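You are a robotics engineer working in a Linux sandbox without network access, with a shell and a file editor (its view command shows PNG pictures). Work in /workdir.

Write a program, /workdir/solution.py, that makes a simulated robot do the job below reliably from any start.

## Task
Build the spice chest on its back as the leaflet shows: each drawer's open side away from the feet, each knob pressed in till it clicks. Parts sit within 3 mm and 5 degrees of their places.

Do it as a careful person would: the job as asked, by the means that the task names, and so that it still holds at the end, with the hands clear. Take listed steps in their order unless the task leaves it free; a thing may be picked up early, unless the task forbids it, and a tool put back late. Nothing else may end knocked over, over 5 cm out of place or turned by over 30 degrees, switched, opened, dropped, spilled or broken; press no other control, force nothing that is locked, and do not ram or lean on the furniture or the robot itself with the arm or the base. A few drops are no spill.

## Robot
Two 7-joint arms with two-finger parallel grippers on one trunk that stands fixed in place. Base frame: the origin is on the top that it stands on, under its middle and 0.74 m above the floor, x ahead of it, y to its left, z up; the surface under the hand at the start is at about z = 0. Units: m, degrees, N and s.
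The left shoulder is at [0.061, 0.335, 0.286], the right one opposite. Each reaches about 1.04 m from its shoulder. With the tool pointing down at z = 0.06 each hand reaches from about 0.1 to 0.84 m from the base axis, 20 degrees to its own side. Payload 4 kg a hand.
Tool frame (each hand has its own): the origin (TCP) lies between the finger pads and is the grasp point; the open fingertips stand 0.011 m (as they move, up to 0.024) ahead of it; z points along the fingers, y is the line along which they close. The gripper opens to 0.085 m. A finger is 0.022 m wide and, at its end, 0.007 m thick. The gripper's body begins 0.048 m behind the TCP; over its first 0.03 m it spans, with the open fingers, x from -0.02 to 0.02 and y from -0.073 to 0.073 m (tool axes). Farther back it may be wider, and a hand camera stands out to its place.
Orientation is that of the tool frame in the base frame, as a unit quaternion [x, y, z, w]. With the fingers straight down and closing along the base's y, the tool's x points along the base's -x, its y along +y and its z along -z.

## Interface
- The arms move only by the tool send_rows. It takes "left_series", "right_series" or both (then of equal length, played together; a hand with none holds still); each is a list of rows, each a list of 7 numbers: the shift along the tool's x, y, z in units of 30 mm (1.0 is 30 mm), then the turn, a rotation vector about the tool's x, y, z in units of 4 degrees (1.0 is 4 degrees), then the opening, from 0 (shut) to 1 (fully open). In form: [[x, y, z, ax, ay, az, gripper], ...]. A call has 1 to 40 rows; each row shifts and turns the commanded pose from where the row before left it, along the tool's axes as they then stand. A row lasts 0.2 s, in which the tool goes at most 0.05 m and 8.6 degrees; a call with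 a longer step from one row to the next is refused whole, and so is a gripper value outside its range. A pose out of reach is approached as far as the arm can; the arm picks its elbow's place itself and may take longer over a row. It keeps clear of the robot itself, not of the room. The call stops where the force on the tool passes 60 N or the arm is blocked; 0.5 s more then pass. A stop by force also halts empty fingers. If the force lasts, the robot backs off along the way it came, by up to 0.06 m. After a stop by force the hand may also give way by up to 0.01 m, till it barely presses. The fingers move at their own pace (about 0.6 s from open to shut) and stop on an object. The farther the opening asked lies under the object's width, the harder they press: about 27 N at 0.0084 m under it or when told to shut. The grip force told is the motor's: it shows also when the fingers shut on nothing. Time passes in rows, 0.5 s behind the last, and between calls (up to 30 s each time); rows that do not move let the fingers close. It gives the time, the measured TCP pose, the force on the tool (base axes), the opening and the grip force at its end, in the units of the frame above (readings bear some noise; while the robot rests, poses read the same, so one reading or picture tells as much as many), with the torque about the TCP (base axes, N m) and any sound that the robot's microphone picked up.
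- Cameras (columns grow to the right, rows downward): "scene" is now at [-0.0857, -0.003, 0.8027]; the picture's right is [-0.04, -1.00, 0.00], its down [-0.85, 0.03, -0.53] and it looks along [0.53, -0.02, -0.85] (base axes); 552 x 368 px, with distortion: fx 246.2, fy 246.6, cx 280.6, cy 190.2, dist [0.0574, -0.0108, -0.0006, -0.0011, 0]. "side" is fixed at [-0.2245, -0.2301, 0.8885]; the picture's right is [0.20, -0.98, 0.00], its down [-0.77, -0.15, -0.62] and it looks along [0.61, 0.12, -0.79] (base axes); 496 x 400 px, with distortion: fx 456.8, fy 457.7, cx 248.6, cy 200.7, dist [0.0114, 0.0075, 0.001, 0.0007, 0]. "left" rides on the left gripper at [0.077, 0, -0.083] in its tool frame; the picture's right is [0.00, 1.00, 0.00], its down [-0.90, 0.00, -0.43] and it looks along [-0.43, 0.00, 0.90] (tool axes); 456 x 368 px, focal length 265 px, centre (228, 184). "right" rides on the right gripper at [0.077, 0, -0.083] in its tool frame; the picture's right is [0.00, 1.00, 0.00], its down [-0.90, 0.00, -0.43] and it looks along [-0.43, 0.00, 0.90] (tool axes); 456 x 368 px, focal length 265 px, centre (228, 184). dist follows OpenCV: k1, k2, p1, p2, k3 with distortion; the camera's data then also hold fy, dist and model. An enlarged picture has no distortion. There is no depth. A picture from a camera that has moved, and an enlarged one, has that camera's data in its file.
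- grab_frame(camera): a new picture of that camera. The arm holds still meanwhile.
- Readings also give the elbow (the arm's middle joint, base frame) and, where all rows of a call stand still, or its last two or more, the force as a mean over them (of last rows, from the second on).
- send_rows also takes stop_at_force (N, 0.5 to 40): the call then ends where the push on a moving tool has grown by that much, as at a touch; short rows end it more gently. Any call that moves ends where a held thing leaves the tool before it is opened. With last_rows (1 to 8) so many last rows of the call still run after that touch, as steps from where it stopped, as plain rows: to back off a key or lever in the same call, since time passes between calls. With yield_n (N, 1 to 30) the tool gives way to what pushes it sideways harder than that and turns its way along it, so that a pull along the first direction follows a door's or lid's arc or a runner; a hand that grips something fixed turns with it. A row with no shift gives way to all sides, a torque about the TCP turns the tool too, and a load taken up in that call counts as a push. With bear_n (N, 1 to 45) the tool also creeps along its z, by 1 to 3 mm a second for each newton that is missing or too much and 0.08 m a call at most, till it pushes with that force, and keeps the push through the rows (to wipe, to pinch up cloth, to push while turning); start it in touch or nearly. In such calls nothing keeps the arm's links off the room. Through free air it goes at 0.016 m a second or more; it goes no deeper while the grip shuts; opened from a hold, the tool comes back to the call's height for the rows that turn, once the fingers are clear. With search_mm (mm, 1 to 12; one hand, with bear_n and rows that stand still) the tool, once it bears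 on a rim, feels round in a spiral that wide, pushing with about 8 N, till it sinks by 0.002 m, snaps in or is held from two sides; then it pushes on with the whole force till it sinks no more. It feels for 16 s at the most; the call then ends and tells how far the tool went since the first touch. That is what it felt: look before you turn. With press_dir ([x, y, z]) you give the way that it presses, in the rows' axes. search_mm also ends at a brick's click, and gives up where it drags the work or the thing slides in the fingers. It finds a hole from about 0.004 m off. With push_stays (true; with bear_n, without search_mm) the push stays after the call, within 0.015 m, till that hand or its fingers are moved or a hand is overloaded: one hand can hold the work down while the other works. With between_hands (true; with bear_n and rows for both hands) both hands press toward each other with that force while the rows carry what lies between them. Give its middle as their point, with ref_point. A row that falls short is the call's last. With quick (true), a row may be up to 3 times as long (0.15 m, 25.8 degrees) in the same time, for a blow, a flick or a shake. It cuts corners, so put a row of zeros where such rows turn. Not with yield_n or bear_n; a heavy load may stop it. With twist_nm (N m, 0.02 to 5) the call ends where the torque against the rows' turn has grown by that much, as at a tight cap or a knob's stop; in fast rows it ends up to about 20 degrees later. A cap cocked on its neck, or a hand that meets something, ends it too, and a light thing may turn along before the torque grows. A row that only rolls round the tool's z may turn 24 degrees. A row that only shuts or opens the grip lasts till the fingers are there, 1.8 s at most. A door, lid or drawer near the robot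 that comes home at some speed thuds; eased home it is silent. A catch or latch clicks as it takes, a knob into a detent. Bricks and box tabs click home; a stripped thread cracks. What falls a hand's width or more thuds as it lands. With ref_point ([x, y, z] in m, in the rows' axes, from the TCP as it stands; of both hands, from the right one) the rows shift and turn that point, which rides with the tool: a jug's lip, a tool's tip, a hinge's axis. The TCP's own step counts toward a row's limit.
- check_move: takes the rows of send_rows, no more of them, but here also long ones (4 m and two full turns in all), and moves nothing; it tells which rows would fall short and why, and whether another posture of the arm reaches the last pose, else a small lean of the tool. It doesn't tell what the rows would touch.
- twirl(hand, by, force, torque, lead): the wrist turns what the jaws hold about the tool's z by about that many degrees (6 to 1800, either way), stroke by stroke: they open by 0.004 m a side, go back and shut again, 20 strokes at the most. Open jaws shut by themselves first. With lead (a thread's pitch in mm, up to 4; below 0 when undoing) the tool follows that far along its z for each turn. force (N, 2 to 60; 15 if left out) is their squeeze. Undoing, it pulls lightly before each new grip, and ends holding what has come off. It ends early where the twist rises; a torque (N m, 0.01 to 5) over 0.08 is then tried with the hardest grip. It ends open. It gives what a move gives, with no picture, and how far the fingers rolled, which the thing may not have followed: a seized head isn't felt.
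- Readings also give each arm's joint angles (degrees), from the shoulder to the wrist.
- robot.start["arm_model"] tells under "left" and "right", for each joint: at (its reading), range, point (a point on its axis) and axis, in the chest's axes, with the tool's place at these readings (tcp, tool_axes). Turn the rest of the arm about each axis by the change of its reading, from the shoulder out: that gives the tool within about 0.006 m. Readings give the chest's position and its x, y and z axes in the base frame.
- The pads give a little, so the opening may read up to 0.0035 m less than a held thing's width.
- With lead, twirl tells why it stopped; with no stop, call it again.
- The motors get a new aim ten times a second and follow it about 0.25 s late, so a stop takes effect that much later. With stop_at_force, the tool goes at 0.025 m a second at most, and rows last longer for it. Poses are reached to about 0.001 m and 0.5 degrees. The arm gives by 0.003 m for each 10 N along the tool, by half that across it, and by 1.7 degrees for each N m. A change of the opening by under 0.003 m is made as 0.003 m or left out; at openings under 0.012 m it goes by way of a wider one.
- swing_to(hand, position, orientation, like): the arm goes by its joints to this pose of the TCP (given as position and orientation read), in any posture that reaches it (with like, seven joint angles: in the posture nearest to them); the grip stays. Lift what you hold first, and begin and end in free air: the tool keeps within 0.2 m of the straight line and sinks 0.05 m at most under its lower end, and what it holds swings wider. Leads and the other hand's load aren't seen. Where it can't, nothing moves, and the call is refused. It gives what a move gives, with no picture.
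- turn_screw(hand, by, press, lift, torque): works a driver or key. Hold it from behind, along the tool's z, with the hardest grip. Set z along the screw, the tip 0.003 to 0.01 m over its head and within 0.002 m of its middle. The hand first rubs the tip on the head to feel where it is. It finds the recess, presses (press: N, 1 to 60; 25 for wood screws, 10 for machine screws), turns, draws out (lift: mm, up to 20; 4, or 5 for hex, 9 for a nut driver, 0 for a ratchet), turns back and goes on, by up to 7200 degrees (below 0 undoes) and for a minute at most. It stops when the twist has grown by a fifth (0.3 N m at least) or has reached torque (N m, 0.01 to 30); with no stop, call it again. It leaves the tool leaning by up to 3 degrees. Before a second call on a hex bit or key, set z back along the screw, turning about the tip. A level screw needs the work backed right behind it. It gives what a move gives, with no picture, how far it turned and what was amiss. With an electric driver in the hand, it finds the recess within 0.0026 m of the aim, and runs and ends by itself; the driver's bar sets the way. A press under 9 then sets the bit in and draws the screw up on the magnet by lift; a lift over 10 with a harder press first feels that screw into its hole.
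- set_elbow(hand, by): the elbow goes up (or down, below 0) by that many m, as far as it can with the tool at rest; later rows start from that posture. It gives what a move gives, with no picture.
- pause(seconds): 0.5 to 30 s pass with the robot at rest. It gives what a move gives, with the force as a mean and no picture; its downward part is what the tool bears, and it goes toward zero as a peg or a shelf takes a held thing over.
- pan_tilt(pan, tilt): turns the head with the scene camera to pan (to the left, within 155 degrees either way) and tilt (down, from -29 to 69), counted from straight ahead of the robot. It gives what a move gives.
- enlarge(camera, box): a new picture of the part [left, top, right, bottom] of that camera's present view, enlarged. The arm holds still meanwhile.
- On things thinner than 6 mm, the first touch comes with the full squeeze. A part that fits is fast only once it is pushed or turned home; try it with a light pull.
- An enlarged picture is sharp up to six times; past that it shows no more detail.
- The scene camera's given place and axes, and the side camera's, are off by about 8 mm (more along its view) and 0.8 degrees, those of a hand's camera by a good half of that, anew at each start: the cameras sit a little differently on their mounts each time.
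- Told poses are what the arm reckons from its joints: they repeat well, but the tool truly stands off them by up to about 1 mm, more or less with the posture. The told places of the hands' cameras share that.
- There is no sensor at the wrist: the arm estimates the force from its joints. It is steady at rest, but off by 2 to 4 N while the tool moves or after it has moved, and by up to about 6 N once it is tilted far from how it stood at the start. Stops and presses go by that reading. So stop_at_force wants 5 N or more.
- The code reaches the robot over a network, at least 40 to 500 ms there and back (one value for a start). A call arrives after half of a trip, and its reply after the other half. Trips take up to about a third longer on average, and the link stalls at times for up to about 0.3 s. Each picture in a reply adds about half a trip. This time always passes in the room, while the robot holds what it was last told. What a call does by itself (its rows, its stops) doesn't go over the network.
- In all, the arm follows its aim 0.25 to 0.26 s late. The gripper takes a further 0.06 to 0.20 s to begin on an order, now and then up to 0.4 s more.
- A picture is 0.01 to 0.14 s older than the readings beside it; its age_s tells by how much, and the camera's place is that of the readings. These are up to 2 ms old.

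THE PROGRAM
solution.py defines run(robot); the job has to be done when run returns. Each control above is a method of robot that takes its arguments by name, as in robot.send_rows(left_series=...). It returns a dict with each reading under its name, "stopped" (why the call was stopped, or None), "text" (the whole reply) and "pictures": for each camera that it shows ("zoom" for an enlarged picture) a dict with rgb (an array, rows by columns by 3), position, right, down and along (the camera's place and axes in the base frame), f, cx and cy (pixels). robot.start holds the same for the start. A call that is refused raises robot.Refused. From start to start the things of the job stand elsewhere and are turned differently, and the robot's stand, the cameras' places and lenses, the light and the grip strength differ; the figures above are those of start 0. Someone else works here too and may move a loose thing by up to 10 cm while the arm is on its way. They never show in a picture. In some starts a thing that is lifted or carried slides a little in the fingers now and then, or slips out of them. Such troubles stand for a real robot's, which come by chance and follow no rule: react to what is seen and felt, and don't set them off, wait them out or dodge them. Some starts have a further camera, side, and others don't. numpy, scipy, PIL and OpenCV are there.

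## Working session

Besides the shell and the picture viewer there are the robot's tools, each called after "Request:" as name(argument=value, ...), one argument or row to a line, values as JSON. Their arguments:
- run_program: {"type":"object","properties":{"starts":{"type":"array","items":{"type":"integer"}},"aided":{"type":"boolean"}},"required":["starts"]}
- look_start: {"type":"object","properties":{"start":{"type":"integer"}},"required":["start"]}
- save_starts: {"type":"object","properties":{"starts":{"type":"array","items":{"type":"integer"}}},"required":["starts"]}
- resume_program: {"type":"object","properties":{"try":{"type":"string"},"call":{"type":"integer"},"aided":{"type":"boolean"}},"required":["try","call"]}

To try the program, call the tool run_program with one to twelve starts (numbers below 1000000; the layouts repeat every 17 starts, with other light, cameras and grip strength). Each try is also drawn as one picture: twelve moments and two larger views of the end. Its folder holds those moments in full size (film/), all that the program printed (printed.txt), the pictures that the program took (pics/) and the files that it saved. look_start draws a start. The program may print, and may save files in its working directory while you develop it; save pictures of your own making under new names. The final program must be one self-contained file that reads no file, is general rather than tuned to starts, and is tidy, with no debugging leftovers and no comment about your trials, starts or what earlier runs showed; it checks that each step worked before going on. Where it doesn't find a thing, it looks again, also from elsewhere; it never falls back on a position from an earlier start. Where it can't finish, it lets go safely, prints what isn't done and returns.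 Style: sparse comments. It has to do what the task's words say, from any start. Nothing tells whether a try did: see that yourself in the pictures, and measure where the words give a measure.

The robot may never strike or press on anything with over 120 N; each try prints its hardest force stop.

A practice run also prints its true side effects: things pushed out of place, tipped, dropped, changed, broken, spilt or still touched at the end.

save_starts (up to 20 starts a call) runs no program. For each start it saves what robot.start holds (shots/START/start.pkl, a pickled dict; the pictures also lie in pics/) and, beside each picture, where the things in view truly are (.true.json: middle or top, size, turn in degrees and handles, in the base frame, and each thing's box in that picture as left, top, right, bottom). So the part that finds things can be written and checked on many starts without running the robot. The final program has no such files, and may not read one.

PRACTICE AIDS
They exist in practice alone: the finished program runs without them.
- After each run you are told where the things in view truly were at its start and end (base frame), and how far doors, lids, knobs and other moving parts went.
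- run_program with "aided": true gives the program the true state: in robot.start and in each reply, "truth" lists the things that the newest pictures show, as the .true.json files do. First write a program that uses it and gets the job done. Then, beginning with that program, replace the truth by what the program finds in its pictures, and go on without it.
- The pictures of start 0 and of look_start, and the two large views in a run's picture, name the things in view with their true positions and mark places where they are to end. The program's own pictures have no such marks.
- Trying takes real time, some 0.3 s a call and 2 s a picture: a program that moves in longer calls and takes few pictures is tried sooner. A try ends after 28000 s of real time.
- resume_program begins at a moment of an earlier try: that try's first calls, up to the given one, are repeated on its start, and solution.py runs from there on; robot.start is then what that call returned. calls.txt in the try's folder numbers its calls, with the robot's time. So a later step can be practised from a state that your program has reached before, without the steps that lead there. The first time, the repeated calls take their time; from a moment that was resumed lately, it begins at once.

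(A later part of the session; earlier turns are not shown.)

View /tmp/m.png

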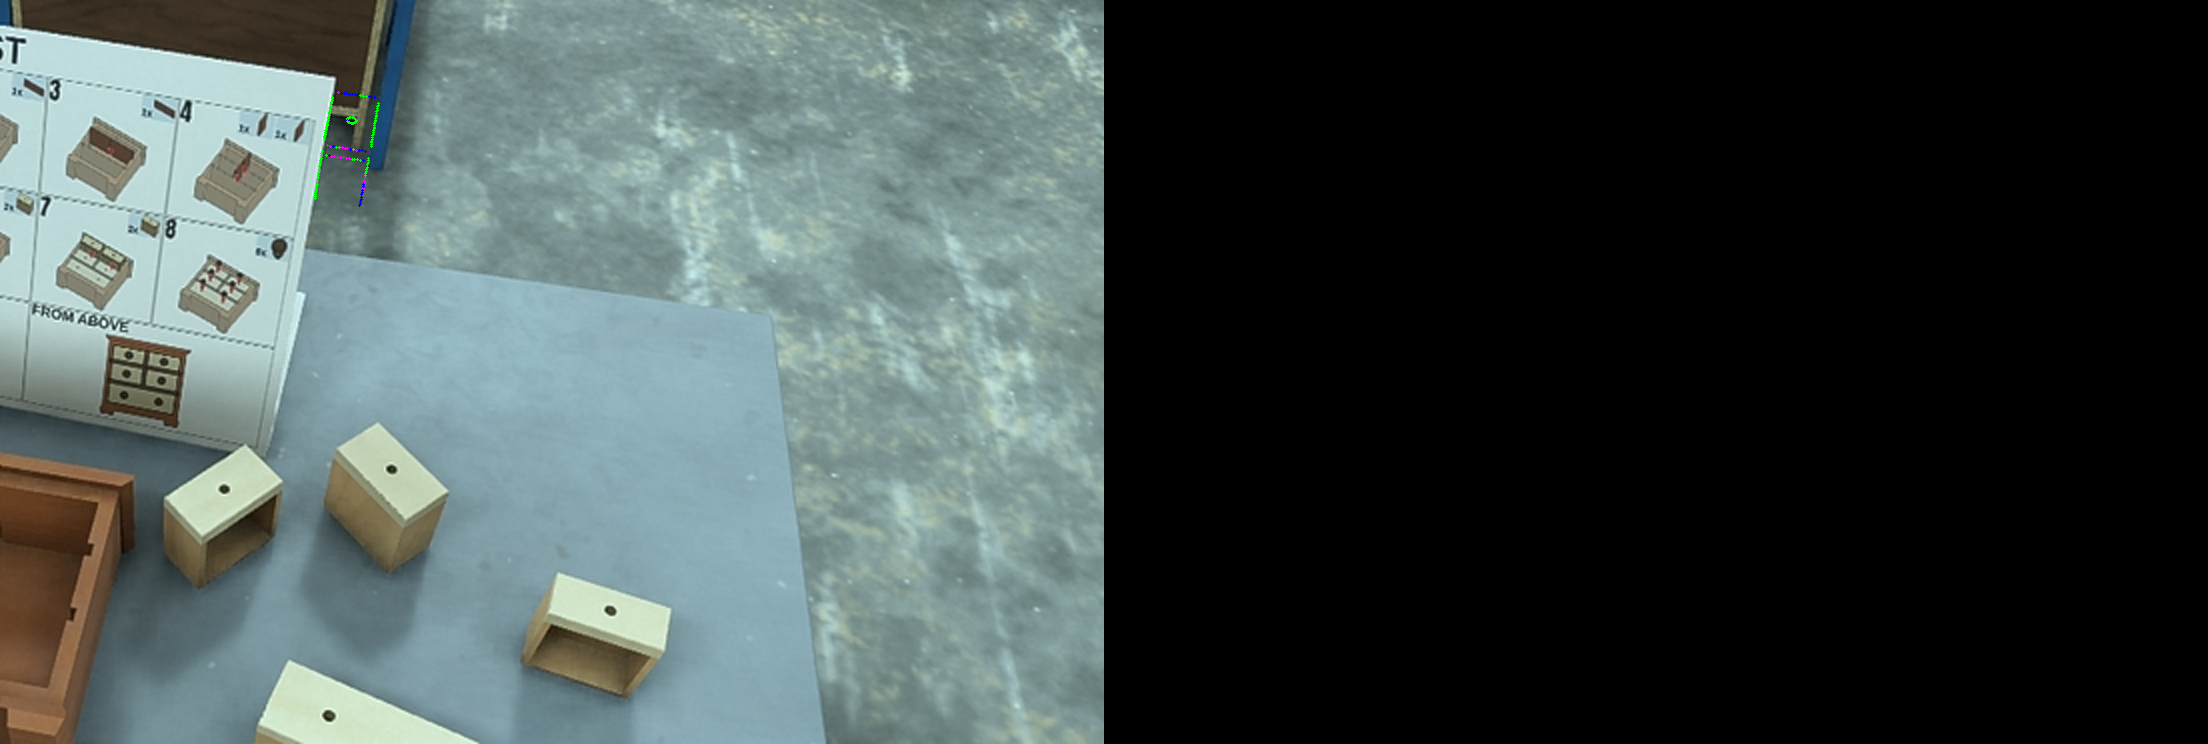

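```bash
cd /workdir && wc -l src/* && cat src/f_find.py
```

```text
   135 src/a_geom.py
   221 src/b_shapes.py
   157 src/c_arm.py
   269 src/d_vision.py
   277 src/e_rig.py
   176 src/f_find.py
   175 src/f_search.py
   310 src/g_survey.py
   247 src/h_grip.py
   382 src/i_build.py
  2349 total


# ---------------------------------------------------------------- telling the parts

def lock_on(T, view, span):
    """The carcass in one picture of a camera whose place is known only roughly."""
    best = (T, 0.0)
    for rise in (0, 0.006, -0.006, 0.012, -0.012, 0.018, -0.018):
        guess = shift(*unit(view.T[:3, 3] - T[:3, 3]) * rise) @ T
        best = max(best, fit(CARCASS, slide(CARCASS, guess, [view], span=span), [view], reach=0.004, doubt=UNCALIBRATED),
                   key=lambda found: found[1])
        if best[1] > 0.9:
            break
    return best


def find_carcass(view, plan):
    matches = plan.matches(plan.votes([view], 'red', (0.01, 0.08)), 0.095, 0.095, 0.5, ring=0.016)
    fits = [lock_on(T @ spin('z', yaw), view, 0.012) for _, T in matches[:2] for yaw in (0, 90, 180, 270)]
    return max(fits, key=lambda found: found[1], default=(None, 0.0))


def calibrate(T, views, doubt=ON_TABLE):
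    """Finds how a camera sits on its mount from its pictures of the carcass; returns the carcass's pose, or None."""
    locks = [(view, *lock_on(T, view, 0.024)) for view in views]
    pairs = [(view, observe(CARCASS, own, view, (), 0.001)) for view, own, share in locks if share > 0.75]
    if len(pairs) >= min(3, len(views)):
        T, errors = adjust(T, T, pairs, doubt, [views[0].camera], rounds=15, noise=1.5)
        if all(np.median(abs(error)) < 0.012 * view.f for error, (view, _) in zip(errors, pairs)):
            return levelled(T)
    views[0].camera.mount = np.eye(4)


def find_easel(view):
    """Searches for the pose at which the leaflet's ten drawings stand out from the paper beside them."""
    drawings = list(itertools.product((0.128, 0.218), (-0.15, -0.05, 0.05, 0.15))) + [(0.046, -0.1), (0.046, 0.1)]
    probes = apply(LEAN, [(x, y + aside, 0) for aside in (0, -0.05, 0.05) for x, y in drawings])
    red, yellow, _ = view.chroma()
    warmth = cv2.GaussianBlur(red + yellow, (0, 0), 0.008 * view.f)
    spots = np.stack(np.meshgrid(np.arange(0.1, 0.9, 0.012), np.arange(-0.6, 0.7, 0.012), 0), -1).reshape(-1, 3)
    best = (0.0, None)
    for yaw in range(-120, 121, 3):
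        pixels = view.project(spots[:, None] + apply(spin('z', yaw), probes))
        on, left, right = view.sample(warmth, pixels).reshape(len(spots), 3, -1).swapaxes(0, 1)
        scores = np.clip((on - np.maximum(left, right)) / 0.2, -1, 1).mean(1)
        if scores.max() > best[0]:
            best = (scores.max(), flat(*spots[scores.argmax(), :2], yaw))
    if best[0] > 0.4:
        return fit(EASEL, best[1], [view], reach=0.008, doubt=(0.006, 0.006, 0.003, 0.005, 0.005, 0.02))[0]


def settle(shape, T, views, boxes, span=0.008):
    return fit(shape, slide(shape, T, views, boxes, span), views, boxes, reach=0.003, slack=0.0008)


def apart(things, least):
    """The things, best first, without those that lie on a better one."""
    kept = []
    for thing in things:
        if all(other.shape.bounds.moved(other.T).distance(thing.middle) > least for other in kept):
            kept.append(thing)
    return kept


def find_holes(view, boxes, plan):
    """Dark spots in cream faces at the height of a standing drawer: rows of x, y and how dark."""
    pixels = view.project(np.dstack([plan.xy, np.full(plan.xy.shape[:2], DEPTH)]))
    light = cv2.GaussianBlur(view.sample(view.chroma()[2], pixels), (0, 0), 0.0015 / plan.cell)
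    cream = view.sample((view.colour('cream') * view.mask(boxes)).astype(np.float32), pixels)
    n = round(0.011 / plan.cell)
    ring = cv2.circle(np.zeros((2 * n + 1, 2 * n + 1), np.uint8), (n, n), n, 1)
    dark = (cv2.erode(light, ring) - light) * (cv2.erode(cream, ring) > 0.5)
    spots = (dark > 0.2) & (dark == cv2.dilate(dark, np.ones_like(ring)))
    return np.c_[plan.xy[spots], dark[spots]]


def shows_front(shape, T, views, boxes):
    """Whether the views show a drawer's cream front at this pose."""
    X = apply(T, shape.front)
    cream = [view.sample(view.colour('cream').astype(np.float32), view.project(X)[None])[0][view.sees(X, boxes)]
             for view in views]
    return np.concatenate(cream).sum() > 0.75 * max(sum(map(len, cream)), 10)


def find_seated(shape, T, views, boxes):
    """Whether the views show the board or drawer down in this place."""
    found, share = fit(shape, T, views, boxes, 0.002, (0.001, 0.001, 0.002, 0.003, 0.02, 0.01), slack=0.0007)
    LOG('home', share, untwist(inv(T) @ found) * (1000, 1000, 1000, 57, 57, 57))  #dev
    in_place = share > 0.55 and max(np.divide(gap(T, found), (0.0025, 2))) < 1
    return in_place and (shape in BOARDS or shows_front(shape, found, views, boxes))


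def find_drawers(views, boxes, plan):
    """Tries each kind of drawer round each hole, the plainest views first."""
    holes = [(view, x, y) for view in views for x, y, _ in find_holes(view, boxes, plan)]
    holes.sort(key=lambda hole: -hole[0].f * hole[0].T[2, 3] / norm(hole[0].T[:3, 3] - (*hole[1:], DEPTH)) ** 2)
    found = []
    for view, x, y in holes[:60]:
        if all(share < 0.85 or shape.bounds.moved(T).distance((x, y, 0.04)) > 0 for shape, T, share in found):
            for shape in DRAWERS:
                poses = np.array([flat(x, y, yaw) @ shift(-shape.holes[0]) for yaw in range(0, 360, 3)])
                T = sharpest(shape, poses, [view], boxes, 0.003, above=DEPTH - 0.002)
                T, share = settle(shape, T, [view], boxes, 0.005)
                if share > 0.7 and view.sees(apply(T, shape.points), boxes).mean() > 0.6:
                    found += [(shape, T, share)] * bool(shows_front(shape, T, [view], boxes))
    found.sort(key=lambda each: -each[2] - 0.1 * (each[0] is LONG_DRAWER))
    return apart([Thing(shape, T) for shape, T, _ in found], 0.01)


def find_green(shape, views, boxes, plan):
    votes = plan.votes(views, 'green or red' if shape is RACK else 'green', (2 * shape.half[2] - 0.001,), boxes)
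    votes = cv2.morphologyEx(votes, cv2.MORPH_CLOSE, np.ones((4, 4)))
    for _, T in plan.matches(votes, *shape.half[:2], 0.3)[:1]:
        T, share = settle(shape, T, views, boxes, 0.012)
        return Thing(shape, T), share
    return None, 0.0


def find_boards(rack, views, boxes):
    """Two of the rack's three slots hold a shelf, and the other one holds the dividers."""
    slots = [rack @ shift(0, y, FLOOR) for y in (-0.042, 0, 0.042)]
    shelves = [settle(DOUBLE_SHELF, T, views, boxes) for T in slots]
    order = np.argsort([share for _, share in shelves])
    found = [(DOUBLE_SHELF, *shelves[i]) for i in order[1:]]
    boxes = boxes + [DOUBLE_SHELF.bounds.moved(T) for _, T, _ in found]
    pairs = [[(shape, *settle(shape, slots[order[0]] @ shift(x), views, boxes))
              for shape, x in ((WIDE_DIVIDER, -aside), (NARROW_DIVIDER, aside))] for aside in (-0.045, 0.045)]
    found += max(pairs, key=lambda pair: pair[0][2] + pair[1][2])
    return [Thing(shape, T) for shape, T, _ in found], min(share for _, _, share in found)


def face_steps(thing, side, view, boxes, places, heights):
    """The steps in brightness at upright lines on one long face, or None if the view does not show it."""
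    eye = apply(inv(thing.T), view.T[:3, 3]) - (0, side * thing.shape.half[1], np.mean(heights))
    if side * unit(eye)[1] < 0.15 or abs(eye[0]) > 1.2 * abs(eye[1]) + 0.02:
        return None
    light, steps = view.chroma()[2], []
    for place in places:
        x, z = np.meshgrid(place + np.linspace(-0.003, 0.003, 13), np.linspace(*heights, 12))
        X = apply(thing.T, np.dstack([x, np.full(x.shape, side * thing.shape.half[1]), z]))
        rows = view.sees(X.reshape(-1, 3), boxes).reshape(x.shape).all(1)
        if rows.sum() < 5:
            return None
        profile = view.sample(light, view.project(X[rows]))
        steps.append(abs(np.median(profile[:, 5:] - profile[:, :-5], axis=0)).max())
    return steps


def grooved(shelf, side, view, boxes, heights=(0.05, 0.075)):
    steps = face_steps(shelf, side, view, boxes, (-0.0045, 0.0045), heights)
    return steps and sum(steps) / 2


def hollow(drawer, side, view, boxes):
    a = drawer.shape.half[0] - 0.0065
    steps = face_steps(drawer, side, view, boxes, (-a, a), (0.025, 0.062))
    return steps and sum(steps) / 2


def find_knobs(views, boxes):
    found = []
    for view in views:
        count, labels, stats, centres = cv2.connectedComponentsWithStats(view.colour('brown') * view.mask(boxes))
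        for label, spot in zip(range(1, count), view.onto(centres[1:], 0.01)):
            scale = view.f / apply(inv(view.T), spot)[2]
            if 2.2e-4 < stats[label, 4] / scale ** 2 < 7.5e-4 and (AREA[:2] < spot[:2]).all() and (spot[:2] < AREA[2:]).all():
                blob = (labels == label).astype(np.uint8)
                depth = cv2.distanceTransform(blob, cv2.DIST_L2, 5)
                head = np.argwhere(depth > 0.85 * depth.max()).mean(0)[::-1]
                pixels = np.argwhere(blob)[:, ::-1]
                far = norm(pixels - head, axis=1)
                head, tip = view.onto([head], 0.0104)[0], view.onto([pixels[far > 0.85 * far.max()].mean(0)], 0.005)[0]
                T, share = fit(KNOB, lying(*head[:2], heading(tip - head)), [view], boxes, 0.003, LYING)
                if share > 0.66:
                    found.append((share + min(scale, 3000) / 1e4, Thing(KNOB, T)))
    return apart([knob for _, knob in sorted(found, key=lambda each: -each[0])], 0.003)
```

```bash
cd /workdir && cat src/b_shapes.py && cat t_dr.py && ls runs | tail -30
```

```text
# ---------------------------------------------------------------- the kit
# A part's frame: origin under its middle, x along it, y toward its open or grooved side.

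DEPTH = 0.080
FLOOR = 0.006
RIM = FLOOR + DEPTH
HOLE_RADIUS = 0.0041
PEG = 0.009
STEM = 0.016
LEAN = spin('y', -60)


def chain(*points):
    return list(zip(points[:-1], points[1:]))


def mirrored(segments):
    return segments + [tuple((-x, y, z) for x, y, z in ends) for ends in segments]


def rectangle(a, b, z):
    return chain((-a, -b, z), (a, -b, z), (a, b, z), (-a, b, z), (-a, -b, z))


def posts(a, b, low, high):
    return [((x, y, low), (x, y, high)) for x in (-a, a) for y in (-b, b)]


class Shape:
    """Solid boxes for collisions and sight lines, and sampled edges for fitting to pictures."""

    def __init__(self, name, colour, boxes, segments, step=0.003, holes=()):
        self.name, self.colour, self.boxes, self.holes = name, colour, boxes, holes
        corners = np.concatenate([box.corners() for box in boxes])
        self.bounds = Box.between(corners.min(0), corners.max(0))
        self.half = self.bounds.half
        points, tangents = [], []
        for a, b in np.array(segments, float):
            n = max(4, int(norm(b - a) / step))
            points.append(a + np.linspace(0.1, 0.9, n)[:, None] * (b - a))
            tangents.append(np.tile(unit(b - a), (n, 1)))
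        angle = np.linspace(0, 2 * np.pi, 20 if segments else 60, endpoint=False)
        ring = np.stack([np.cos(angle), np.sin(angle), 0 * angle], 1)
        for x in holes:
            points.append(ring * HOLE_RADIUS + (x, 0, DEPTH))
            tangents.append(np.cross((0, 0, 1), ring))
        self.points, self.tangents = np.concatenate(points), np.concatenate(tangents)

    def edges(self, eye):
        seen = ~np.any([box.hides(eye, self.points, -0.0012) for box in self.boxes], axis=0)
        return self.points[seen], self.tangents[seen]

    def skin(self, step=0.025):
        axes = [np.linspace(-h, h, int(2 * h / step) + 2) for h in self.half]
        grid = np.array(list(itertools.product(*axes)))
        return apply(self.bounds.T, grid[(abs(grid) > self.half - 1e-9).any(1)])


class Turned(Shape):
    """The knob: origin in the middle of the head, z from the peg to the head."""
    PROFILE = np.array([(-25, 0), (-25, 2.7), (-23.45, 3.9), (-16, 3.9), (-16, 6.95), (-14.5, 6.95), (-12, 4.95),
                        (-8, 4.95), (-5, 9.4), (-3, 9.95), (3, 9.95), (5.5, 8.45), (7, 3.85), (7, 0)]) / 1000

    def __init__(self, widest=0.01):
        self.name, self.colour, self.holes, self.widest = 'knob', 'brown', (), widest
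        self.boxes = [Box.between((-0.009, -0.009, -0.006), (0.009, 0.009, 0.007)),
                      Box.between((-0.005, -0.005, -0.025), (0.005, 0.005, -0.006))]
        self.bounds = Box.between((-0.01, -0.01, -0.025), (0.01, 0.01, 0.007))
        self.half = self.bounds.half

    def inside(self, X):
        height, radius = self.PROFILE.T
        return np.hypot(X[..., 0], X[..., 1]) < np.interp(X[..., 2], height + 1e-7 * np.arange(len(height)), radius)

    def edges(self, eye):
        points, tangents = [], []
        for (z0, r0), (z1, r1) in chain(*self.PROFILE):
            if r1 > 0:
                angle = np.linspace(0, 2 * np.pi, int(r1 * 9000), endpoint=False)
                ring = np.stack([np.cos(angle), np.sin(angle), 0 * angle], 1)
                points.append(ring * r1 + (0, 0, z1))
                tangents.append(np.cross((0, 0, 1), ring))
            cosine = (r0 + (r0 - r1) / max(z1 - z0, 1e-9) * (z0 - eye[2])) / max(np.hypot(*eye[:2]), 1e-6)
            if z1 > z0 and abs(cosine) < 1:
                for angle in np.arctan2(eye[1], eye[0]) + np.arccos(cosine) * np.array([-1, 1]):
                    a, b = (np.array([r * np.cos(angle), r * np.sin(angle), z]) for z, r in ((z0, r0), (z1, r1)))
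                    n = max(2, int(norm(b - a) / 0.0007))
                    points.append(a + np.linspace(0.2, 0.8, n)[:, None] * (b - a))
                    tangents.append(np.tile(unit(b - a), (n, 1)))
        points, tangents = np.concatenate(points), np.concatenate(tangents)
        rays = unit(points - eye)
        across = unit(np.cross(rays, tangents))
        along = rays[:, None] * np.linspace(-0.025, 0.025, 81)[:, None]
        free = [~self.inside((points + side * 0.0001 * across)[:, None] + along).any(1) for side in (-1, 1)]
        outline = (free[0] != free[1]) & (abs(points[:, 1]) < self.widest)
        return points[outline], tangents[outline]


class Board(Shape):
    """A board's rim is bevelled, so the line that shows depends on where it is seen from."""
    BEVEL = (0.001, 0.0023)

    def __init__(self, name, length, grooves=0):
        a, b = length / 2, 0.004
        super().__init__(name, 'red', [Box.between((-a, -b, 0), (a, b, DEPTH))], posts(a, b, 0.002, DEPTH - 0.002))
        self.grooves = grooves

    def edges(self, eye):
        points, tangents = ([each] for each in super().edges(eye))
        inset, drop = self.BEVEL
        for out, along in ((0, 1), (1, 0)):
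            places = np.linspace(-1, 1, 60 if self.grooves and out else 12) * (self.half[along] - 0.002)
            places = places[abs(places) > 0.006 * bool(self.grooves and out)]
            for side, end in itertools.product((-1, 1), repeat=2):
                beside, beyond = side * eye[out] - self.half[out], end * (eye[2] - DEPTH / 2) - DEPTH / 2
                if beyond > 0 or beside > -0.05 * beyond:
                    outer = (beside < 0) == (beside * drop + beyond * inset > 0)
                    X = np.full((len(places), 3), DEPTH / 2 + end * (DEPTH / 2 - drop * outer))
                    X[:, out], X[:, along] = side * (self.half[out] - inset * (not outer)), places
                    points.append(X)
                    tangents.append(np.tile(np.eye(3)[along], (len(X), 1)))
        return np.concatenate(points), np.concatenate(tangents)


class Drawer(Shape):
    def __init__(self, name, length, height, holes):
        a, b, top = length / 2, height / 2, DEPTH - 0.001
        segments = rectangle(a, b, top) + rectangle(a, b, DEPTH - 0.012) + posts(a, b, 0.008, top)
        super().__init__(name, 'pale', [Box.between((-a, -b, 0), (a, b, DEPTH))], segments, holes=holes)
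        self.flanks = np.c_[np.sign(self.points[:, :2]) * (abs(self.points[:, :2]) > self.half[:2] - 1e-6),
                            self.points[:, 2] > top - 1e-6]
        self.front = self.skin(0.008) * (0.8, 0.8, 1)
        self.front = self.front[self.front[:, 2] > top]

    def edges(self, eye):
        seen = (unit(eye - self.points) * self.flanks).max(1) > 0.03
        return self.points[seen], self.tangents[seen]


def slab(name, a, b, height):
    return Shape(name, 'green', [Box.between((-a, -b, 0), (a, b, height))], rectangle(a, b, height - 0.0005))


def carcass():
    a, outer, low, high, crown, plinth = 0.0828, 0.0949, -0.0693, 0.0784, 0.094, 0.0895
    walls = [((a, -0.0814, 0), (outer, 0.09, RIM)), ((-outer, -0.0814, 0), (-a, 0.09, RIM)),
             ((-outer, -0.0814, 0), (outer, low, RIM)), ((-outer, high, 0), (outer, 0.09, RIM)),
             ((-outer, -0.0814, 0), (outer, 0.09, FLOOR)), ((-0.102, 0.092, 0), (0.102, 0.1014, crown)),
             ((-0.099, -0.0894, 0), (0.099, -0.0814, plinth)), ((0.063, -0.1014, 0), (0.097, -0.0894, plinth)),
             ((-0.097, -0.1014, 0), (-0.063, -0.0894, plinth))]
    segments = chain((0, low, RIM), (a, low, RIM), (a, -0.019, RIM))
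    segments += chain((a, 0.044, RIM), (a, high, RIM), (0.005, high, RIM))
    segments += chain((0, -0.0894, plinth), (0.058, -0.0894, plinth), (0.065, -0.1014, plinth),
                      (0.096, -0.1014, plinth), (0.0991, -0.0894, plinth))
    segments += [((a, -0.008, RIM), (a, 0.033, RIM)), ((0, -0.0894, 0), (0.058, -0.0894, 0))]
    segments += [((outer, -0.08, z), (outer, 0.088, z)) for z in (0, RIM)]
    segments += [((0, 0.1014, z), (0.104, 0.1014, z)) for z in (0, crown)]
    return Shape('carcass', 'red', [Box.between(*wall) for wall in walls], mirrored(segments), step=0.004)


def easel():
    """The leaflet on its stand: origin in the middle of its lower edge, leaning back toward +x."""
    length, a = 0.302, 0.212
    sheet = Box.between((0, -a, -0.004), (length, a, 0)).moved(LEAN)
    outline = chain(*apply(LEAN, [(0, -a, 0), (0, a, 0), (length, a, 0), (length, -a, 0), (0, -a, 0)]))
    return Shape('leaflet', None, [sheet, Box.between((0, -a, 0), (0.16, a, 0.004))], outline, step=0.012)


CARCASS, EASEL, KNOB, PINCHED_KNOB = carcass(), easel(), Turned(), Turned(widest=0.009)
EASEL_BERTH = Box.between((0.1, -0.232, -0.03), (0.322, 0.232, 0.014)).moved(LEAN)
HOLE = Shape('hole', None, [Box.between((-0.006, -0.006, DEPTH - 0.004), (0.006, 0.006, DEPTH))], [], holes=(0,))
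RACK, BLOCK = slab('rack', 0.0915, 0.057, 0.02), slab('knob block', 0.072, 0.034, 0.0175)
SINGLE_SHELF, DOUBLE_SHELF = Board('single groove shelf', 0.173, 1), Board('double groove shelf', 0.173, 2)
WIDE_DIVIDER, NARROW_DIVIDER = Board('wide divider', 0.048), Board('narrow divider', 0.040)
LONG_DRAWER = Drawer('long drawer', 0.1646, 0.051, (-0.0433, 0.0433))
DEEP_DRAWER = Drawer('deep drawer', 0.078, 0.043, (0,))
SHALLOW_DRAWER = Drawer('shallow drawer', 0.078, 0.035, (0,))
BOARDS = (SINGLE_SHELF, DOUBLE_SHELF, WIDE_DIVIDER, NARROW_DIVIDER)
DRAWERS = (LONG_DRAWER, DEEP_DRAWER, SHALLOW_DRAWER)

# The leaflet's steps: each part and its place in the carcass, whose feet lie toward -y.
STEPS = [(SINGLE_SHELF, flat(0, -0.0134, 0, FLOOR)), (DOUBLE_SHELF, flat(0, 0.0385, 0, FLOOR)),
         (WIDE_DIVIDER, flat(0, 0.0124, 90, FLOOR)), (NARROW_DIVIDER, flat(0, 0.0604, 90, FLOOR)),
         (LONG_DRAWER, flat(0, -0.0434, 0, FLOOR)),
         (DEEP_DRAWER, flat(-0.0434, 0.0126, 0, FLOOR)), (DEEP_DRAWER, flat(0.0434, 0.0126, 0, FLOOR)),
         (SHALLOW_DRAWER, flat(-0.0434, 0.0605, 0, FLOOR)), (SHALLOW_DRAWER, flat(0.0434, 0.0605, 0, FLOOR))]
STEPS += [(KNOB, seat @ shift(x, 0, DEPTH + STEM)) for shape, seat in STEPS for x in shape.holes]
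KIT = collections.Counter(shape for shape, _ in STEPS)


def lying(x, y, yaw, level=0.0):
    """A knob on its side, its peg pointing along yaw."""
    return flat(x, y, yaw, level + 0.0104) @ spin('y', -78)


def about_middle(T):
    return shift(z=DEPTH / 2) @ T @ shift(z=-DEPTH / 2)


class Thing:
    def __init__(self, shape, T):
        self.shape, self.T = shape, T
        self.seat = None
        self.known = shape not in DRAWERS + (SINGLE_SHELF,)
        self.relaid = False
        self.failures = []

    @property
    def middle(self):
        return (self.T @ self.shape.bounds.T)[:3, 3]

    @property
    def fallen(self):
        """Whether it is otherwise than upright or, for a knob, on its side on the top."""
        if self.shape is KNOB:
            return abs(self.T[2, 3] - 0.0104) > 0.002 or abs(self.T[2, 2] - 0.21) > 0.15
        return self.T[2, 2] < 0.998 or self.T[2, 3] > 0.01

    def boxes(self):
        return [box.moved(self.T) for box in self.shape.boxes]
from vv import *
import re,core
def loadsome(path,keep):
    d=pickle.load(open(path+'/views.pkl','rb')); d['views']=[v for v in d['views'] if keep(v[0])]
    pickle.dump(d,open(f'/tmp/views{os.getpid()}.pkl','wb')); os.makedirs(f'/tmp/v{os.getpid()}',exist_ok=True); os.replace(f'/tmp/views{os.getpid()}.pkl',f'/tmp/v{os.getpid()}/views.pkl')
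    return loadv(f'/tmp/v{os.getpid()}')
if __name__=='__main__':
  for f in sys.argv[1:]:
    if not os.path.exists(f+'/states.pkl') or not os.path.exists(f+'/views.pkl'): continue
    S={k:pickle.loads(v) for k,v in pickle.load(open(f+'/states.pkl','rb')).items()}
    if 0 not in S: continue
    L=open(f+'/log.txt').read()
    homes=[int(m) for m in re.findall(r'\[(\d+) \d+s\] home',L)]
    d,cams,V=loadsome(f,lambda n:n<80 or n in homes)
    truth=[t for t in truth_of(int(f.split('start')[1])) if 'drawer' in t['name']]
    things=[Thing(SH[n],t['T']) for n,t in S[0]['things'][:2]]; B=[b for t in things for b in t.boxes()]
    D=find_drawers(V[2:19],B,Plan(cell=.002)); out=[]
    for th in D:
        t=min(truth,key=lambda t:norm(th.middle[:2]-t['centre'][:2])); e=norm(th.middle[:2]-t['centre'][:2])*1000
        out.append(f"{e:.0f}"+('' if t['name'][:4]==th.shape.name[:4] else 'KIND'))
    res=[]; fp=[]
    core.LOG=lambda w,sh,*a: res.append(round(float(sh),2))
    for k in range(9):
        if k+1 not in S: continue
        tags=[n for n in homes if S[k]['n']<n<=S[k+1]['n']]
        if not tags: continue
        v=[v for v in V if v.tag==tags[-1]][-1]
        things=[Thing(SH[n],t['T']) for n,t in S[k]['things'] if t['seat'] is not None or n=='carcass']; B=[b for t in things for b in t.boxes()]
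        chest,sh=fit(CARCASS,slide(CARCASS,things[0].T,[v],(),0.006,2),[v],(),0.002,ON_CARCASS)
        B=[b.moved(chest@inv(things[0].T)) for b in B]
        if not find_seated(STEPS[k][0],chest@STEPS[k][1],[v],B): res[-1]=('NO',res[-1])
        for j in range(k+1,9):
            if find_seated(STEPS[j][0],chest@STEPS[j][1],[v],B+[STEPS[k][0].bounds.moved(chest@STEPS[k][1])]): fp.append((k,j,res[-1]))
            res.pop()
    print(f[5:],len(D),*out,'|',*res,'| FP',fp,flush=True)
021_start2
021_start4
021_start7
021_start8
022_start2
023_start2
024_start1
024_start10
024_start4
024_start9
025_start11
025_start12
025_start13
025_start14
025_start15
025_start16
026_start19
026_start20
026_start28
026_start29
026_start32
026_start33
028_start32
028_start33
028_start34
028_start35
028_start36
028_start37
028_start38
028_start39
```

```bash
cd /workdir && cat src/a_geom.py src/d_vision.py
```

```text
"""Builds the spice chest: shelves, dividers, drawers and knobs, in the leaflet's order."""
import collections
import contextlib
import functools
import itertools

import cv2
import numpy as np
from scipy.spatial.transform import Rotation

norm = np.linalg.norm
LOG = lambda *a: None  #dev


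class Trouble(Exception):
    """A step did not work out."""


class NoWay(Trouble):
    """An arm did not get where it should."""


class NotFound(Trouble):
    """A part was looked for everywhere."""


# ---------------------------------------------------------------- poses

def rigid(R=np.eye(3), t=(0, 0, 0)):
    T = np.eye(4)
    T[:3, :3], T[:3, 3] = R, t
    return T


def shift(x=0.0, y=0.0, z=0.0):
    return rigid(t=(x, y, z))


def twist(v):
    return rigid(cv2.Rodrigues(np.array(v[3:], float))[0], v[:3])


def rigids(rotations, places):
    T = np.tile(np.eye(4), (len(places), 1, 1))
    T[:, :3, :3], T[:, :3, 3] = rotations.as_matrix(), places
    return T


def untwist(T):
    return np.r_[T[:3, 3], Rotation.from_matrix(T[:3, :3]).as_rotvec()]


def spin(axis, degrees):
    return twist(np.eye(6)[3 + 'xyz'.index(axis)] * np.radians(degrees))


def flat(x, y, yaw=0.0, z=0.0):
    return shift(x, y, z) @ spin('z', yaw)


def inv(T):
    return rigid(T[:3, :3].T, -T[:3, :3].T @ T[:3, 3])


def apply(T, X):
    return np.asarray(X, float) @ T[:3, :3].T + T[:3, 3]


def apply_each(poses, X):
    return X @ poses[:, :3, :3].swapaxes(1, 2) + poses[:, None, :3, 3]


def unit(v):
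    return v / np.maximum(norm(v, axis=-1, keepdims=True), 1e-12)


def heading(v):
    return float(np.degrees(np.arctan2(v[1], v[0])))


def gap(A, B):
    v = untwist(inv(A) @ B)
    return norm(v[:3]), np.degrees(norm(v[3:]))


def blend(A, B, share):
    return A @ twist(untwist(inv(A) @ B) * share)


def line(A, B, step=0.015, turn=5.0):
    distance, angle = gap(A, B)
    n = int(np.ceil(max(distance / step, angle / turn, 1)))
    return [blend(A, B, (i + 1) / n) for i in range(n)]


def raised(T, height):
    return shift(z=height) @ T


def facing(yaw, pitch=0.0, roll=0.0):
    """Fingers down; a positive pitch swings them forward and the hand camera low."""
    return spin('z', yaw) @ spin('x', roll) @ spin('y', 180 - pitch)


class Box:
    def __init__(self, T, half):
        self.T, self.half = T, np.array(half, float)

    @staticmethod
    def between(low, high):
        low, high = np.array(low, float), np.array(high, float)
        return Box(shift(*(low + high) / 2), abs(high - low) / 2)

    def moved(self, T):
        return Box(T @ self.T, self.half)

    def corners(self, grow=0.0):
        return apply(self.T, np.array(list(itertools.product((-1, 1), repeat=3))) * (self.half + grow))

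    def distance(self, X):
        d = abs(apply(inv(self.T), X)) - self.half
        return norm(np.maximum(d, 0), axis=-1) + np.minimum(d.max(-1), 0)

    def cross(self, eye, X, grow=0.0):
        """The share of the way from the eye to each point at which it enters the box, and through which face."""
        eye = apply(inv(self.T), eye)
        d = apply(inv(self.T), X) - eye
        d[abs(d) < 1e-9] = 1e-9
        a, b = (-self.half - grow - eye) / d, (self.half + grow - eye) / d
        enter, leave = np.minimum(a, b), np.maximum(a, b).min(-1)
        return np.where((enter.max(-1) < leave) & (leave > 0), enter.max(-1), np.inf), enter.argmax(-1)

    def hides(self, eye, X, grow=-0.0003):
        return self.cross(eye, X, grow)[0] < 1


# ---------------------------------------------------------------- pictures

ON_TABLE = (0.01, 0.01, 0.0002, 0.001, 0.001, 0.2)
UNCALIBRATED = (0.01, 0.01, 0.008, 0.015, 0.015, 0.1)
LYING = (0.0003, 0.01, 0.01, 0.3, 0.06, 0.001)
FIXED = (1e-6,) * 6
AREA = (-0.2, -0.62, 1.02, 0.78)


class Camera:
    def __init__(self, name, picture):
        self.name, self.f = name, picture['f']
        self.centre, self.size = np.array([picture['cx'], picture['cy']]), np.array(picture['rgb'].shape[1::-1])
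        self.told, self.mount = None, np.eye(4)
        self.doubt = np.repeat((0.008, 0.014) if name == 'scene' else (0.005, 0.008), 3)
        self.tint = np.zeros(2)

    def learn_tint(self, views, boxes=()):
        """The bare top's colour, as the commonest pale tint in front of the robot."""
        grid = np.stack(np.meshgrid(np.arange(0.05, 0.48, 0.006), np.arange(-0.3, 0.4, 0.006), 0), -1).reshape(-1, 3)
        tints = np.vstack([view.sample(np.dstack(view.chroma()[:2]), view.project(grid)[None])[0][view.sees(grid, boxes)]
                           for view in views])
        self.tint = np.zeros(2)
        for radius in (0.3, 0.1, 0.06, 0.04, 0.04):
            self.tint = np.median(tints[norm(tints - self.tint, axis=1) < radius], axis=0)

    def frame(self, points, zoom):
        """The part of the picture to enlarge so as to show the points."""
        if points is None:
            return [0, 0, *self.size.tolist()]
        X = apply(inv(self.told @ self.mount), points)
        pixels = np.clip(X[:, :2] / np.maximum(X[:, 2:], 0.01) * self.f + self.centre, 0, self.size)
        size = self.size * np.clip(((np.ptp(pixels, axis=0) + 12) / self.size).max(), 1 / zoom, 1)
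        corner = np.clip((pixels.min(0) + pixels.max(0) - size) / 2, 0, self.size - size)
        return np.r_[corner, corner + size].round().astype(int).tolist()


class View:
    """A picture with its camera's pose, and for each pixel the depth at which the robot stands in the way."""

    def __init__(self, picture, camera, spheres, opening=None):
        self.camera, self.rgb = camera, picture['rgb']
        axes = np.array([picture['right'], picture['down'], picture['along']], float).T
        self.told = rigid(Rotation.from_matrix(axes).as_matrix(), picture['position'])
        camera.told = self.told
        self.f, self.centre = picture['f'], np.array([picture['cx'], picture['cy']]) - 0.5
        self.size = np.array(self.rgb.shape[1::-1])
        self.image = cv2.GaussianBlur(self.rgb.astype(np.float32), (0, 0), 0.7)
        self.tool = self.told @ inv(CAMERA)
        self.fingers = [] if opening is None else [box.moved(self.tool) for box in finger_boxes(opening)]
        rays, centres = unit(self.rays(4)), apply(inv(self.T), spheres[:, :3])
        along = rays @ centres.T
        met = (along > 0) & ((centres ** 2).sum(1) - along ** 2 < (1.1 * spheres[:, 3]) ** 2)
        self.clear = self.spread(np.where(met, along * rays[..., 2:], 9).min(2, initial=9))

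    @property
    def T(self):
        return self.told @ self.camera.mount

    def rays(self, step):
        """The rays through a coarse grid of pixels, in the camera's frame."""
        grid = np.dstack(np.meshgrid(*[np.arange((step - 1) / 2, n, step) for n in self.size]))
        return np.dstack([(grid - self.centre) / self.f, np.ones(grid.shape[:2])])

    def spread(self, coarse):
        return cv2.resize(coarse.astype(np.float32), self.size.tolist(), interpolation=cv2.INTER_NEAREST)

    def project(self, X):
        X = apply(inv(self.T), X)
        return X[..., :2] / np.maximum(X[..., 2:], 0.005) * self.f + self.centre

    def onto(self, pixels, z):
        """Where the pixels' rays meet the level z."""
        rays = np.c_[(np.array(pixels, float) - self.centre) / self.f, np.ones(len(pixels))] @ self.T[:3, :3].T
        return self.T[:3, 3] + rays * ((z - self.T[2, 3]) / np.minimum(rays[:, 2:], -0.02))

    def sample(self, image, pixels, outside=0.0):
        pixels = np.clip(pixels, -9, 9999).astype(np.float32)
        return cv2.remap(image, pixels[..., 0], pixels[..., 1], cv2.INTER_LINEAR, borderValue=outside)

    def sees(self, X, boxes=()):
        pixels = self.project(X)
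        seen = ((pixels > 3) & (pixels < self.size - 4)).all(1)
        seen &= self.sample(self.clear, pixels[None])[0] > apply(inv(self.T), X)[:, 2]
        for box in list(boxes) + self.fingers:
            seen &= ~box.hides(self.T[:3, 3], X)
        return seen

    def mask(self, boxes=(), grow=0.003):
        mask = (self.clear > 8).astype(np.uint8)
        for box in list(boxes) + self.fingers:
            corners = box.corners(grow)
            if apply(inv(self.T), corners)[:, 2].min() > 0.01:
                cv2.fillConvexPoly(mask, cv2.convexHull(self.project(corners).round().astype(np.int32)), 0)
        return mask

    def chroma(self):
        light = np.log(self.image + 4)
        return light[..., 0] - light[..., 1], light[..., 1] - light[..., 2], light[..., 1]

    def colour(self, name):
        red, yellow, _ = self.chroma()
        red, yellow = red - self.camera.tint[0], yellow - self.camera.tint[1]
        grey = (abs(red) < 0.09) & (abs(yellow) < 0.08)
        if name == 'bare':
            return grey
        if name == 'brown':
            return (red > 0.17) & (red + yellow > 0.3) & (red > 0.75 * yellow)
        if name == 'cream':
            return ((red + yellow > 0.08) & (red > -0.04) & (red < 0.26) & (yellow < 0.36)) | (self.image[..., 1] > 235)
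        return ((red < -0.12) & ('green' in name)) | ((red > 0.38) & (red > 0.8 * yellow) & ('red' in name))

    def empty(self):
        """Where the picture shows no wood."""
        return (self.colour('bare') | self.colour('green')) & (self.image[..., 1] < 235)

    def find_edges(self, pixels, normals, reach):
        """Offsets along the normals to the best edge within reach, and that edge's contrast."""
        steps = np.arange(-reach - 1, reach + 1.01, 0.5)
        along = normals[:, ::-1] * (-1, 1)
        probes = pixels[:, None] + steps[:, None] * normals[:, None]
        profile = sum(self.sample(self.image, np.clip(probes + side * along[:, None], 0, self.size - 1))
                      for side in (-1.5, 0, 1.5)) / 3
        slope = norm(profile[:, 2:] - profile[:, :-2], axis=2)
        peak = (slope[:, 1:-1] >= slope[:, 2:]) & (slope[:, 1:-1] >= slope[:, :-2])
        merit = peak * np.sqrt(slope[:, 1:-1]) * np.exp(-0.8 * (steps[2:-2] / reach) ** 2)
        best, rows = merit.argmax(1), np.arange(len(slope))
        a, b, c = (slope[rows, best + k] for k in range(3))
        return steps[best + 2] + 0.25 * (a - c) / np.minimum(a - 2 * b + c, -1e-6), b * (merit.max(1) > 0)


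def outline(shape, T, view, boxes):
    """The shape's visible edge points, their pixels, the edges' normals there, and pixels per metre."""
    points, tangents = shape.edges(apply(inv(T), view.T[:3, 3]))
    pixels = view.project(apply(T, points))
    along = view.project(apply(T, points + 1e-4 * tangents)) - pixels
    scale = view.f / norm(view.T[:3, 3] - apply(T, shape.bounds.T[:3, 3]))
    if len(points):
        usable = view.sees(apply(T, points), boxes) & (norm(along, axis=1) > 0.25e-4 * scale)
        if usable.sum() > 4:
            return points[usable], pixels[usable], unit(along[usable])[:, ::-1] * (-1, 1), scale


def observe(shape, T, view, boxes, reach):
    """Pairs the shape's visible edge points with edges in the picture."""
    seen = outline(shape, T, view, boxes)
    if seen:
        points, pixels, normals, scale = seen
        offset, contrast = view.find_edges(pixels, normals, np.clip(np.ceil(reach * scale), 2, 40))
        return points, pixels + offset[:, None] * normals, normals, contrast > 3.5


def sharpest(shape, poses, views, boxes, blur, above=-1.0):
    """The pose with most contrast across the shape's edges; the middle one of the poses tells which edges show."""
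    T = poses[len(poses) // 2]
    score = -1e-4 * norm(poses[:, :3, 3] - T[:3, 3], axis=1)
    for view in views:
        points, tangents = shape.edges(apply(inv(T), view.T[:3, 3]))
        usable = view.sees(apply(T, points), boxes) & (points[:, 2] > above)
        if usable.sum() > 4:
            X, reach = points[usable], max(1.2, blur * view.f / norm(view.T[:3, 3] - T[:3, 3]))
            for some in np.array_split(np.arange(len(poses)), len(poses) // 500 + 1):
                pixels, ahead = (view.project(apply_each(poses[some], Y)) for Y in (X, X + 1e-4 * tangents[usable]))
                across = unit(ahead - pixels)[..., ::-1] * (-reach, reach)
                left, right = (view.sample(view.image, np.clip(pixels + side, 0, view.size - 1)) for side in (across, -across))
                score[some] += np.sqrt(np.minimum(norm(left - right, axis=2), 50)).sum(1)
    return poses[score.argmax()]


def slide(shape, T, views, boxes=(), span=0.012, turn=4.0):
    """The best of the poses that are shifted over the top by up to span, and turned by up to so many degrees."""
    steps, base = np.linspace(-span, span, 2 * int(np.clip(span / 0.0015, 4, 8)) + 1), levelled(T, T[2, 3])
    shifts = np.array([shift(x, y) for x in steps for y in steps])
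    turns = np.array([spin('z', yaw) for yaw in np.linspace(-turn, turn, 5)])
    poses = base @ (shifts[:, None] @ turns).reshape(-1, 4, 4) @ inv(base) @ T
    return sharpest(shape, poses, views, boxes, 0.8 * (steps[1] - steps[0]))


def adjust(T, prior, pairs, doubt, cameras=(), rounds=3, noise=0.4):
    """Robust least squares on paired edges, for the pose and for the mounts of the given cameras."""
    weights = 1 / np.concatenate([doubt] + [camera.doubt for camera in cameras]) ** 2
    for _ in range(rounds):
        errors, rows = [], []
        for view, (points, targets, normals, found) in pairs:
            points, targets, normals = points[found], targets[found], normals[found]
            relative = inv(view.T) @ T
            X = apply(relative, points)
            errors.append(((X[:, :2] / X[:, 2:] * view.f + view.centre - targets) * normals).sum(1))
            g = view.f / X[:, 2:] * np.c_[normals, -(normals * X[:, :2]).sum(1) / X[:, 2]]
            local = g @ relative[:3, :3]
            rows.append(np.hstack([local, np.cross(points, local)] + [
                np.c_[g, np.cross(X, g)] * -float(camera is view.camera) for camera in cameras]))
        spread = np.concatenate([np.full(len(e), max(noise, 2 * np.median(abs(e)))) for e in errors])
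        error, J = np.concatenate(errors), np.vstack(rows)
        weight = 1 / (1 + (error / spread) ** 2) ** 2 / (2 * spread) ** 2
        offset = np.concatenate([untwist(inv(prior) @ T)] + [untwist(camera.mount) for camera in cameras])
        step = -np.linalg.solve(J.T @ (J * weight[:, None]) + np.diag(weights),
                                J.T @ (weight * error) + weights * offset).reshape(-1, 6)
        T = T @ twist(step[0])
        for camera, change in zip(cameras, step[1:]):
            camera.mount = camera.mount @ twist(change)
    return T, errors


def fit(shape, T, views, boxes=(), reach=0.004, doubt=ON_TABLE, slack=0.0005):
    """Moves the shape till its edges lie on the pictures'; returns the pose and the share of edge that does."""
    prior = T
    for factor in (1, 1, 0.7, 0.45, 0.3, 0.2, 0.1):
        seen = [(view, observe(shape, T, view, boxes, max(reach * factor, 1.5 * slack))) for view in views]
        seen = [(view, found) for view, found in seen if found]
        pairs = [(view, found) for view, found in seen if found[3].sum() > 3]
        if not pairs:
            return T, 0.0
        T, errors = adjust(T, prior, pairs, doubt)
    near = [abs(e) < max(0.8, slack * view.f / norm(view.T[:3, 3] - T[:3, 3])) for e, (view, _) in zip(errors, pairs)]
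    return T, np.concatenate(near).sum() / max(sum(len(found[0]) for _, found in seen), 25)


def levelled(T, z=0.0):
    return flat(*T[:2, 3], heading(T[:3, 0]), z)


class Plan:
    """A grid over the top on which the views vote for what stands where."""

    def __init__(self, area=AREA, cell=0.003):
        self.cell, self.corner = cell, np.array(area[:2])
        self.xy = np.stack(np.meshgrid(np.arange(area[0], area[2], cell), np.arange(area[1], area[3], cell)), -1)

    def votes(self, views, colour, heights, boxes=(), grow=0.003):
        """1 where all views show the colour at all the heights, down to -1; 0 where nothing is seen."""
        yes, seen = 0, 0
        for view in views:
            mask = view.mask(boxes, grow)
            signs = (np.where(view.colour(colour), 1, -1) * mask.astype(int)).astype(np.float32)
            layers = np.array([view.sample(signs, view.project(np.dstack([self.xy, np.full(self.xy.shape[:2], z)])))
                               for z in heights])
            against, weight = (layers < -0.5).any(0), (abs(layers) > 0.5).mean(0)
            seen = seen + np.where(against, 1, weight)
            yes = yes + weight * ~against
        agreed = np.clip((yes / np.maximum(seen, 1e-6) - 0.6) / 0.3, -1, 1)
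        return (agreed * np.minimum(seen, 1)).astype(np.float32)

    def matches(self, votes, a, b, least, ring=0.009, turn=3.0):
        """Rectangles of half sizes a and b that are filled and stand free: (score, pose), best first."""
        n = int(np.hypot(a + ring, b + ring) / self.cell) + 1
        rows, columns = np.nonzero(votes > 0.3)
        if not len(rows):
            return []
        window = np.s_[max(rows.min() - n, 0):rows.max() + n, max(columns.min() - n, 0):columns.max() + n]
        votes, xy = votes[window], self.xy[window]
        u, v = np.meshgrid(*[np.arange(-n, n + 1) * self.cell] * 2)
        best, yaws = np.full(votes.shape, -9.0), np.zeros(votes.shape)
        for yaw in np.arange(0, 180, turn):
            c, s = np.cos(np.radians(yaw)), np.sin(np.radians(yaw))
            out = np.maximum(abs(c * u + s * v) - a, abs(c * v - s * u) - b)
            inner = np.clip(0.5 - out / self.cell, 0, 1)
            outer = np.clip(0.5 - (out - ring) / self.cell, 0, 1) - inner
            kernel = (inner / inner.sum() - outer / outer.sum()) / 2
            score = cv2.filter2D(votes, -1, kernel.astype(np.float32), borderType=cv2.BORDER_CONSTANT)
            yaws[score > best] = yaw
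            best = np.maximum(best, score)
        found = []
        while best.max() > least and len(found) < 12:
            peak = np.unravel_index(best.argmax(), best.shape)
            found.append((float(best[peak]), flat(*xy[peak], yaws[peak])))
            best[Box(found[-1][1], (a, b, 1)).distance(np.dstack([xy, 0 * best])) < 0.01] = -9
        return found
```

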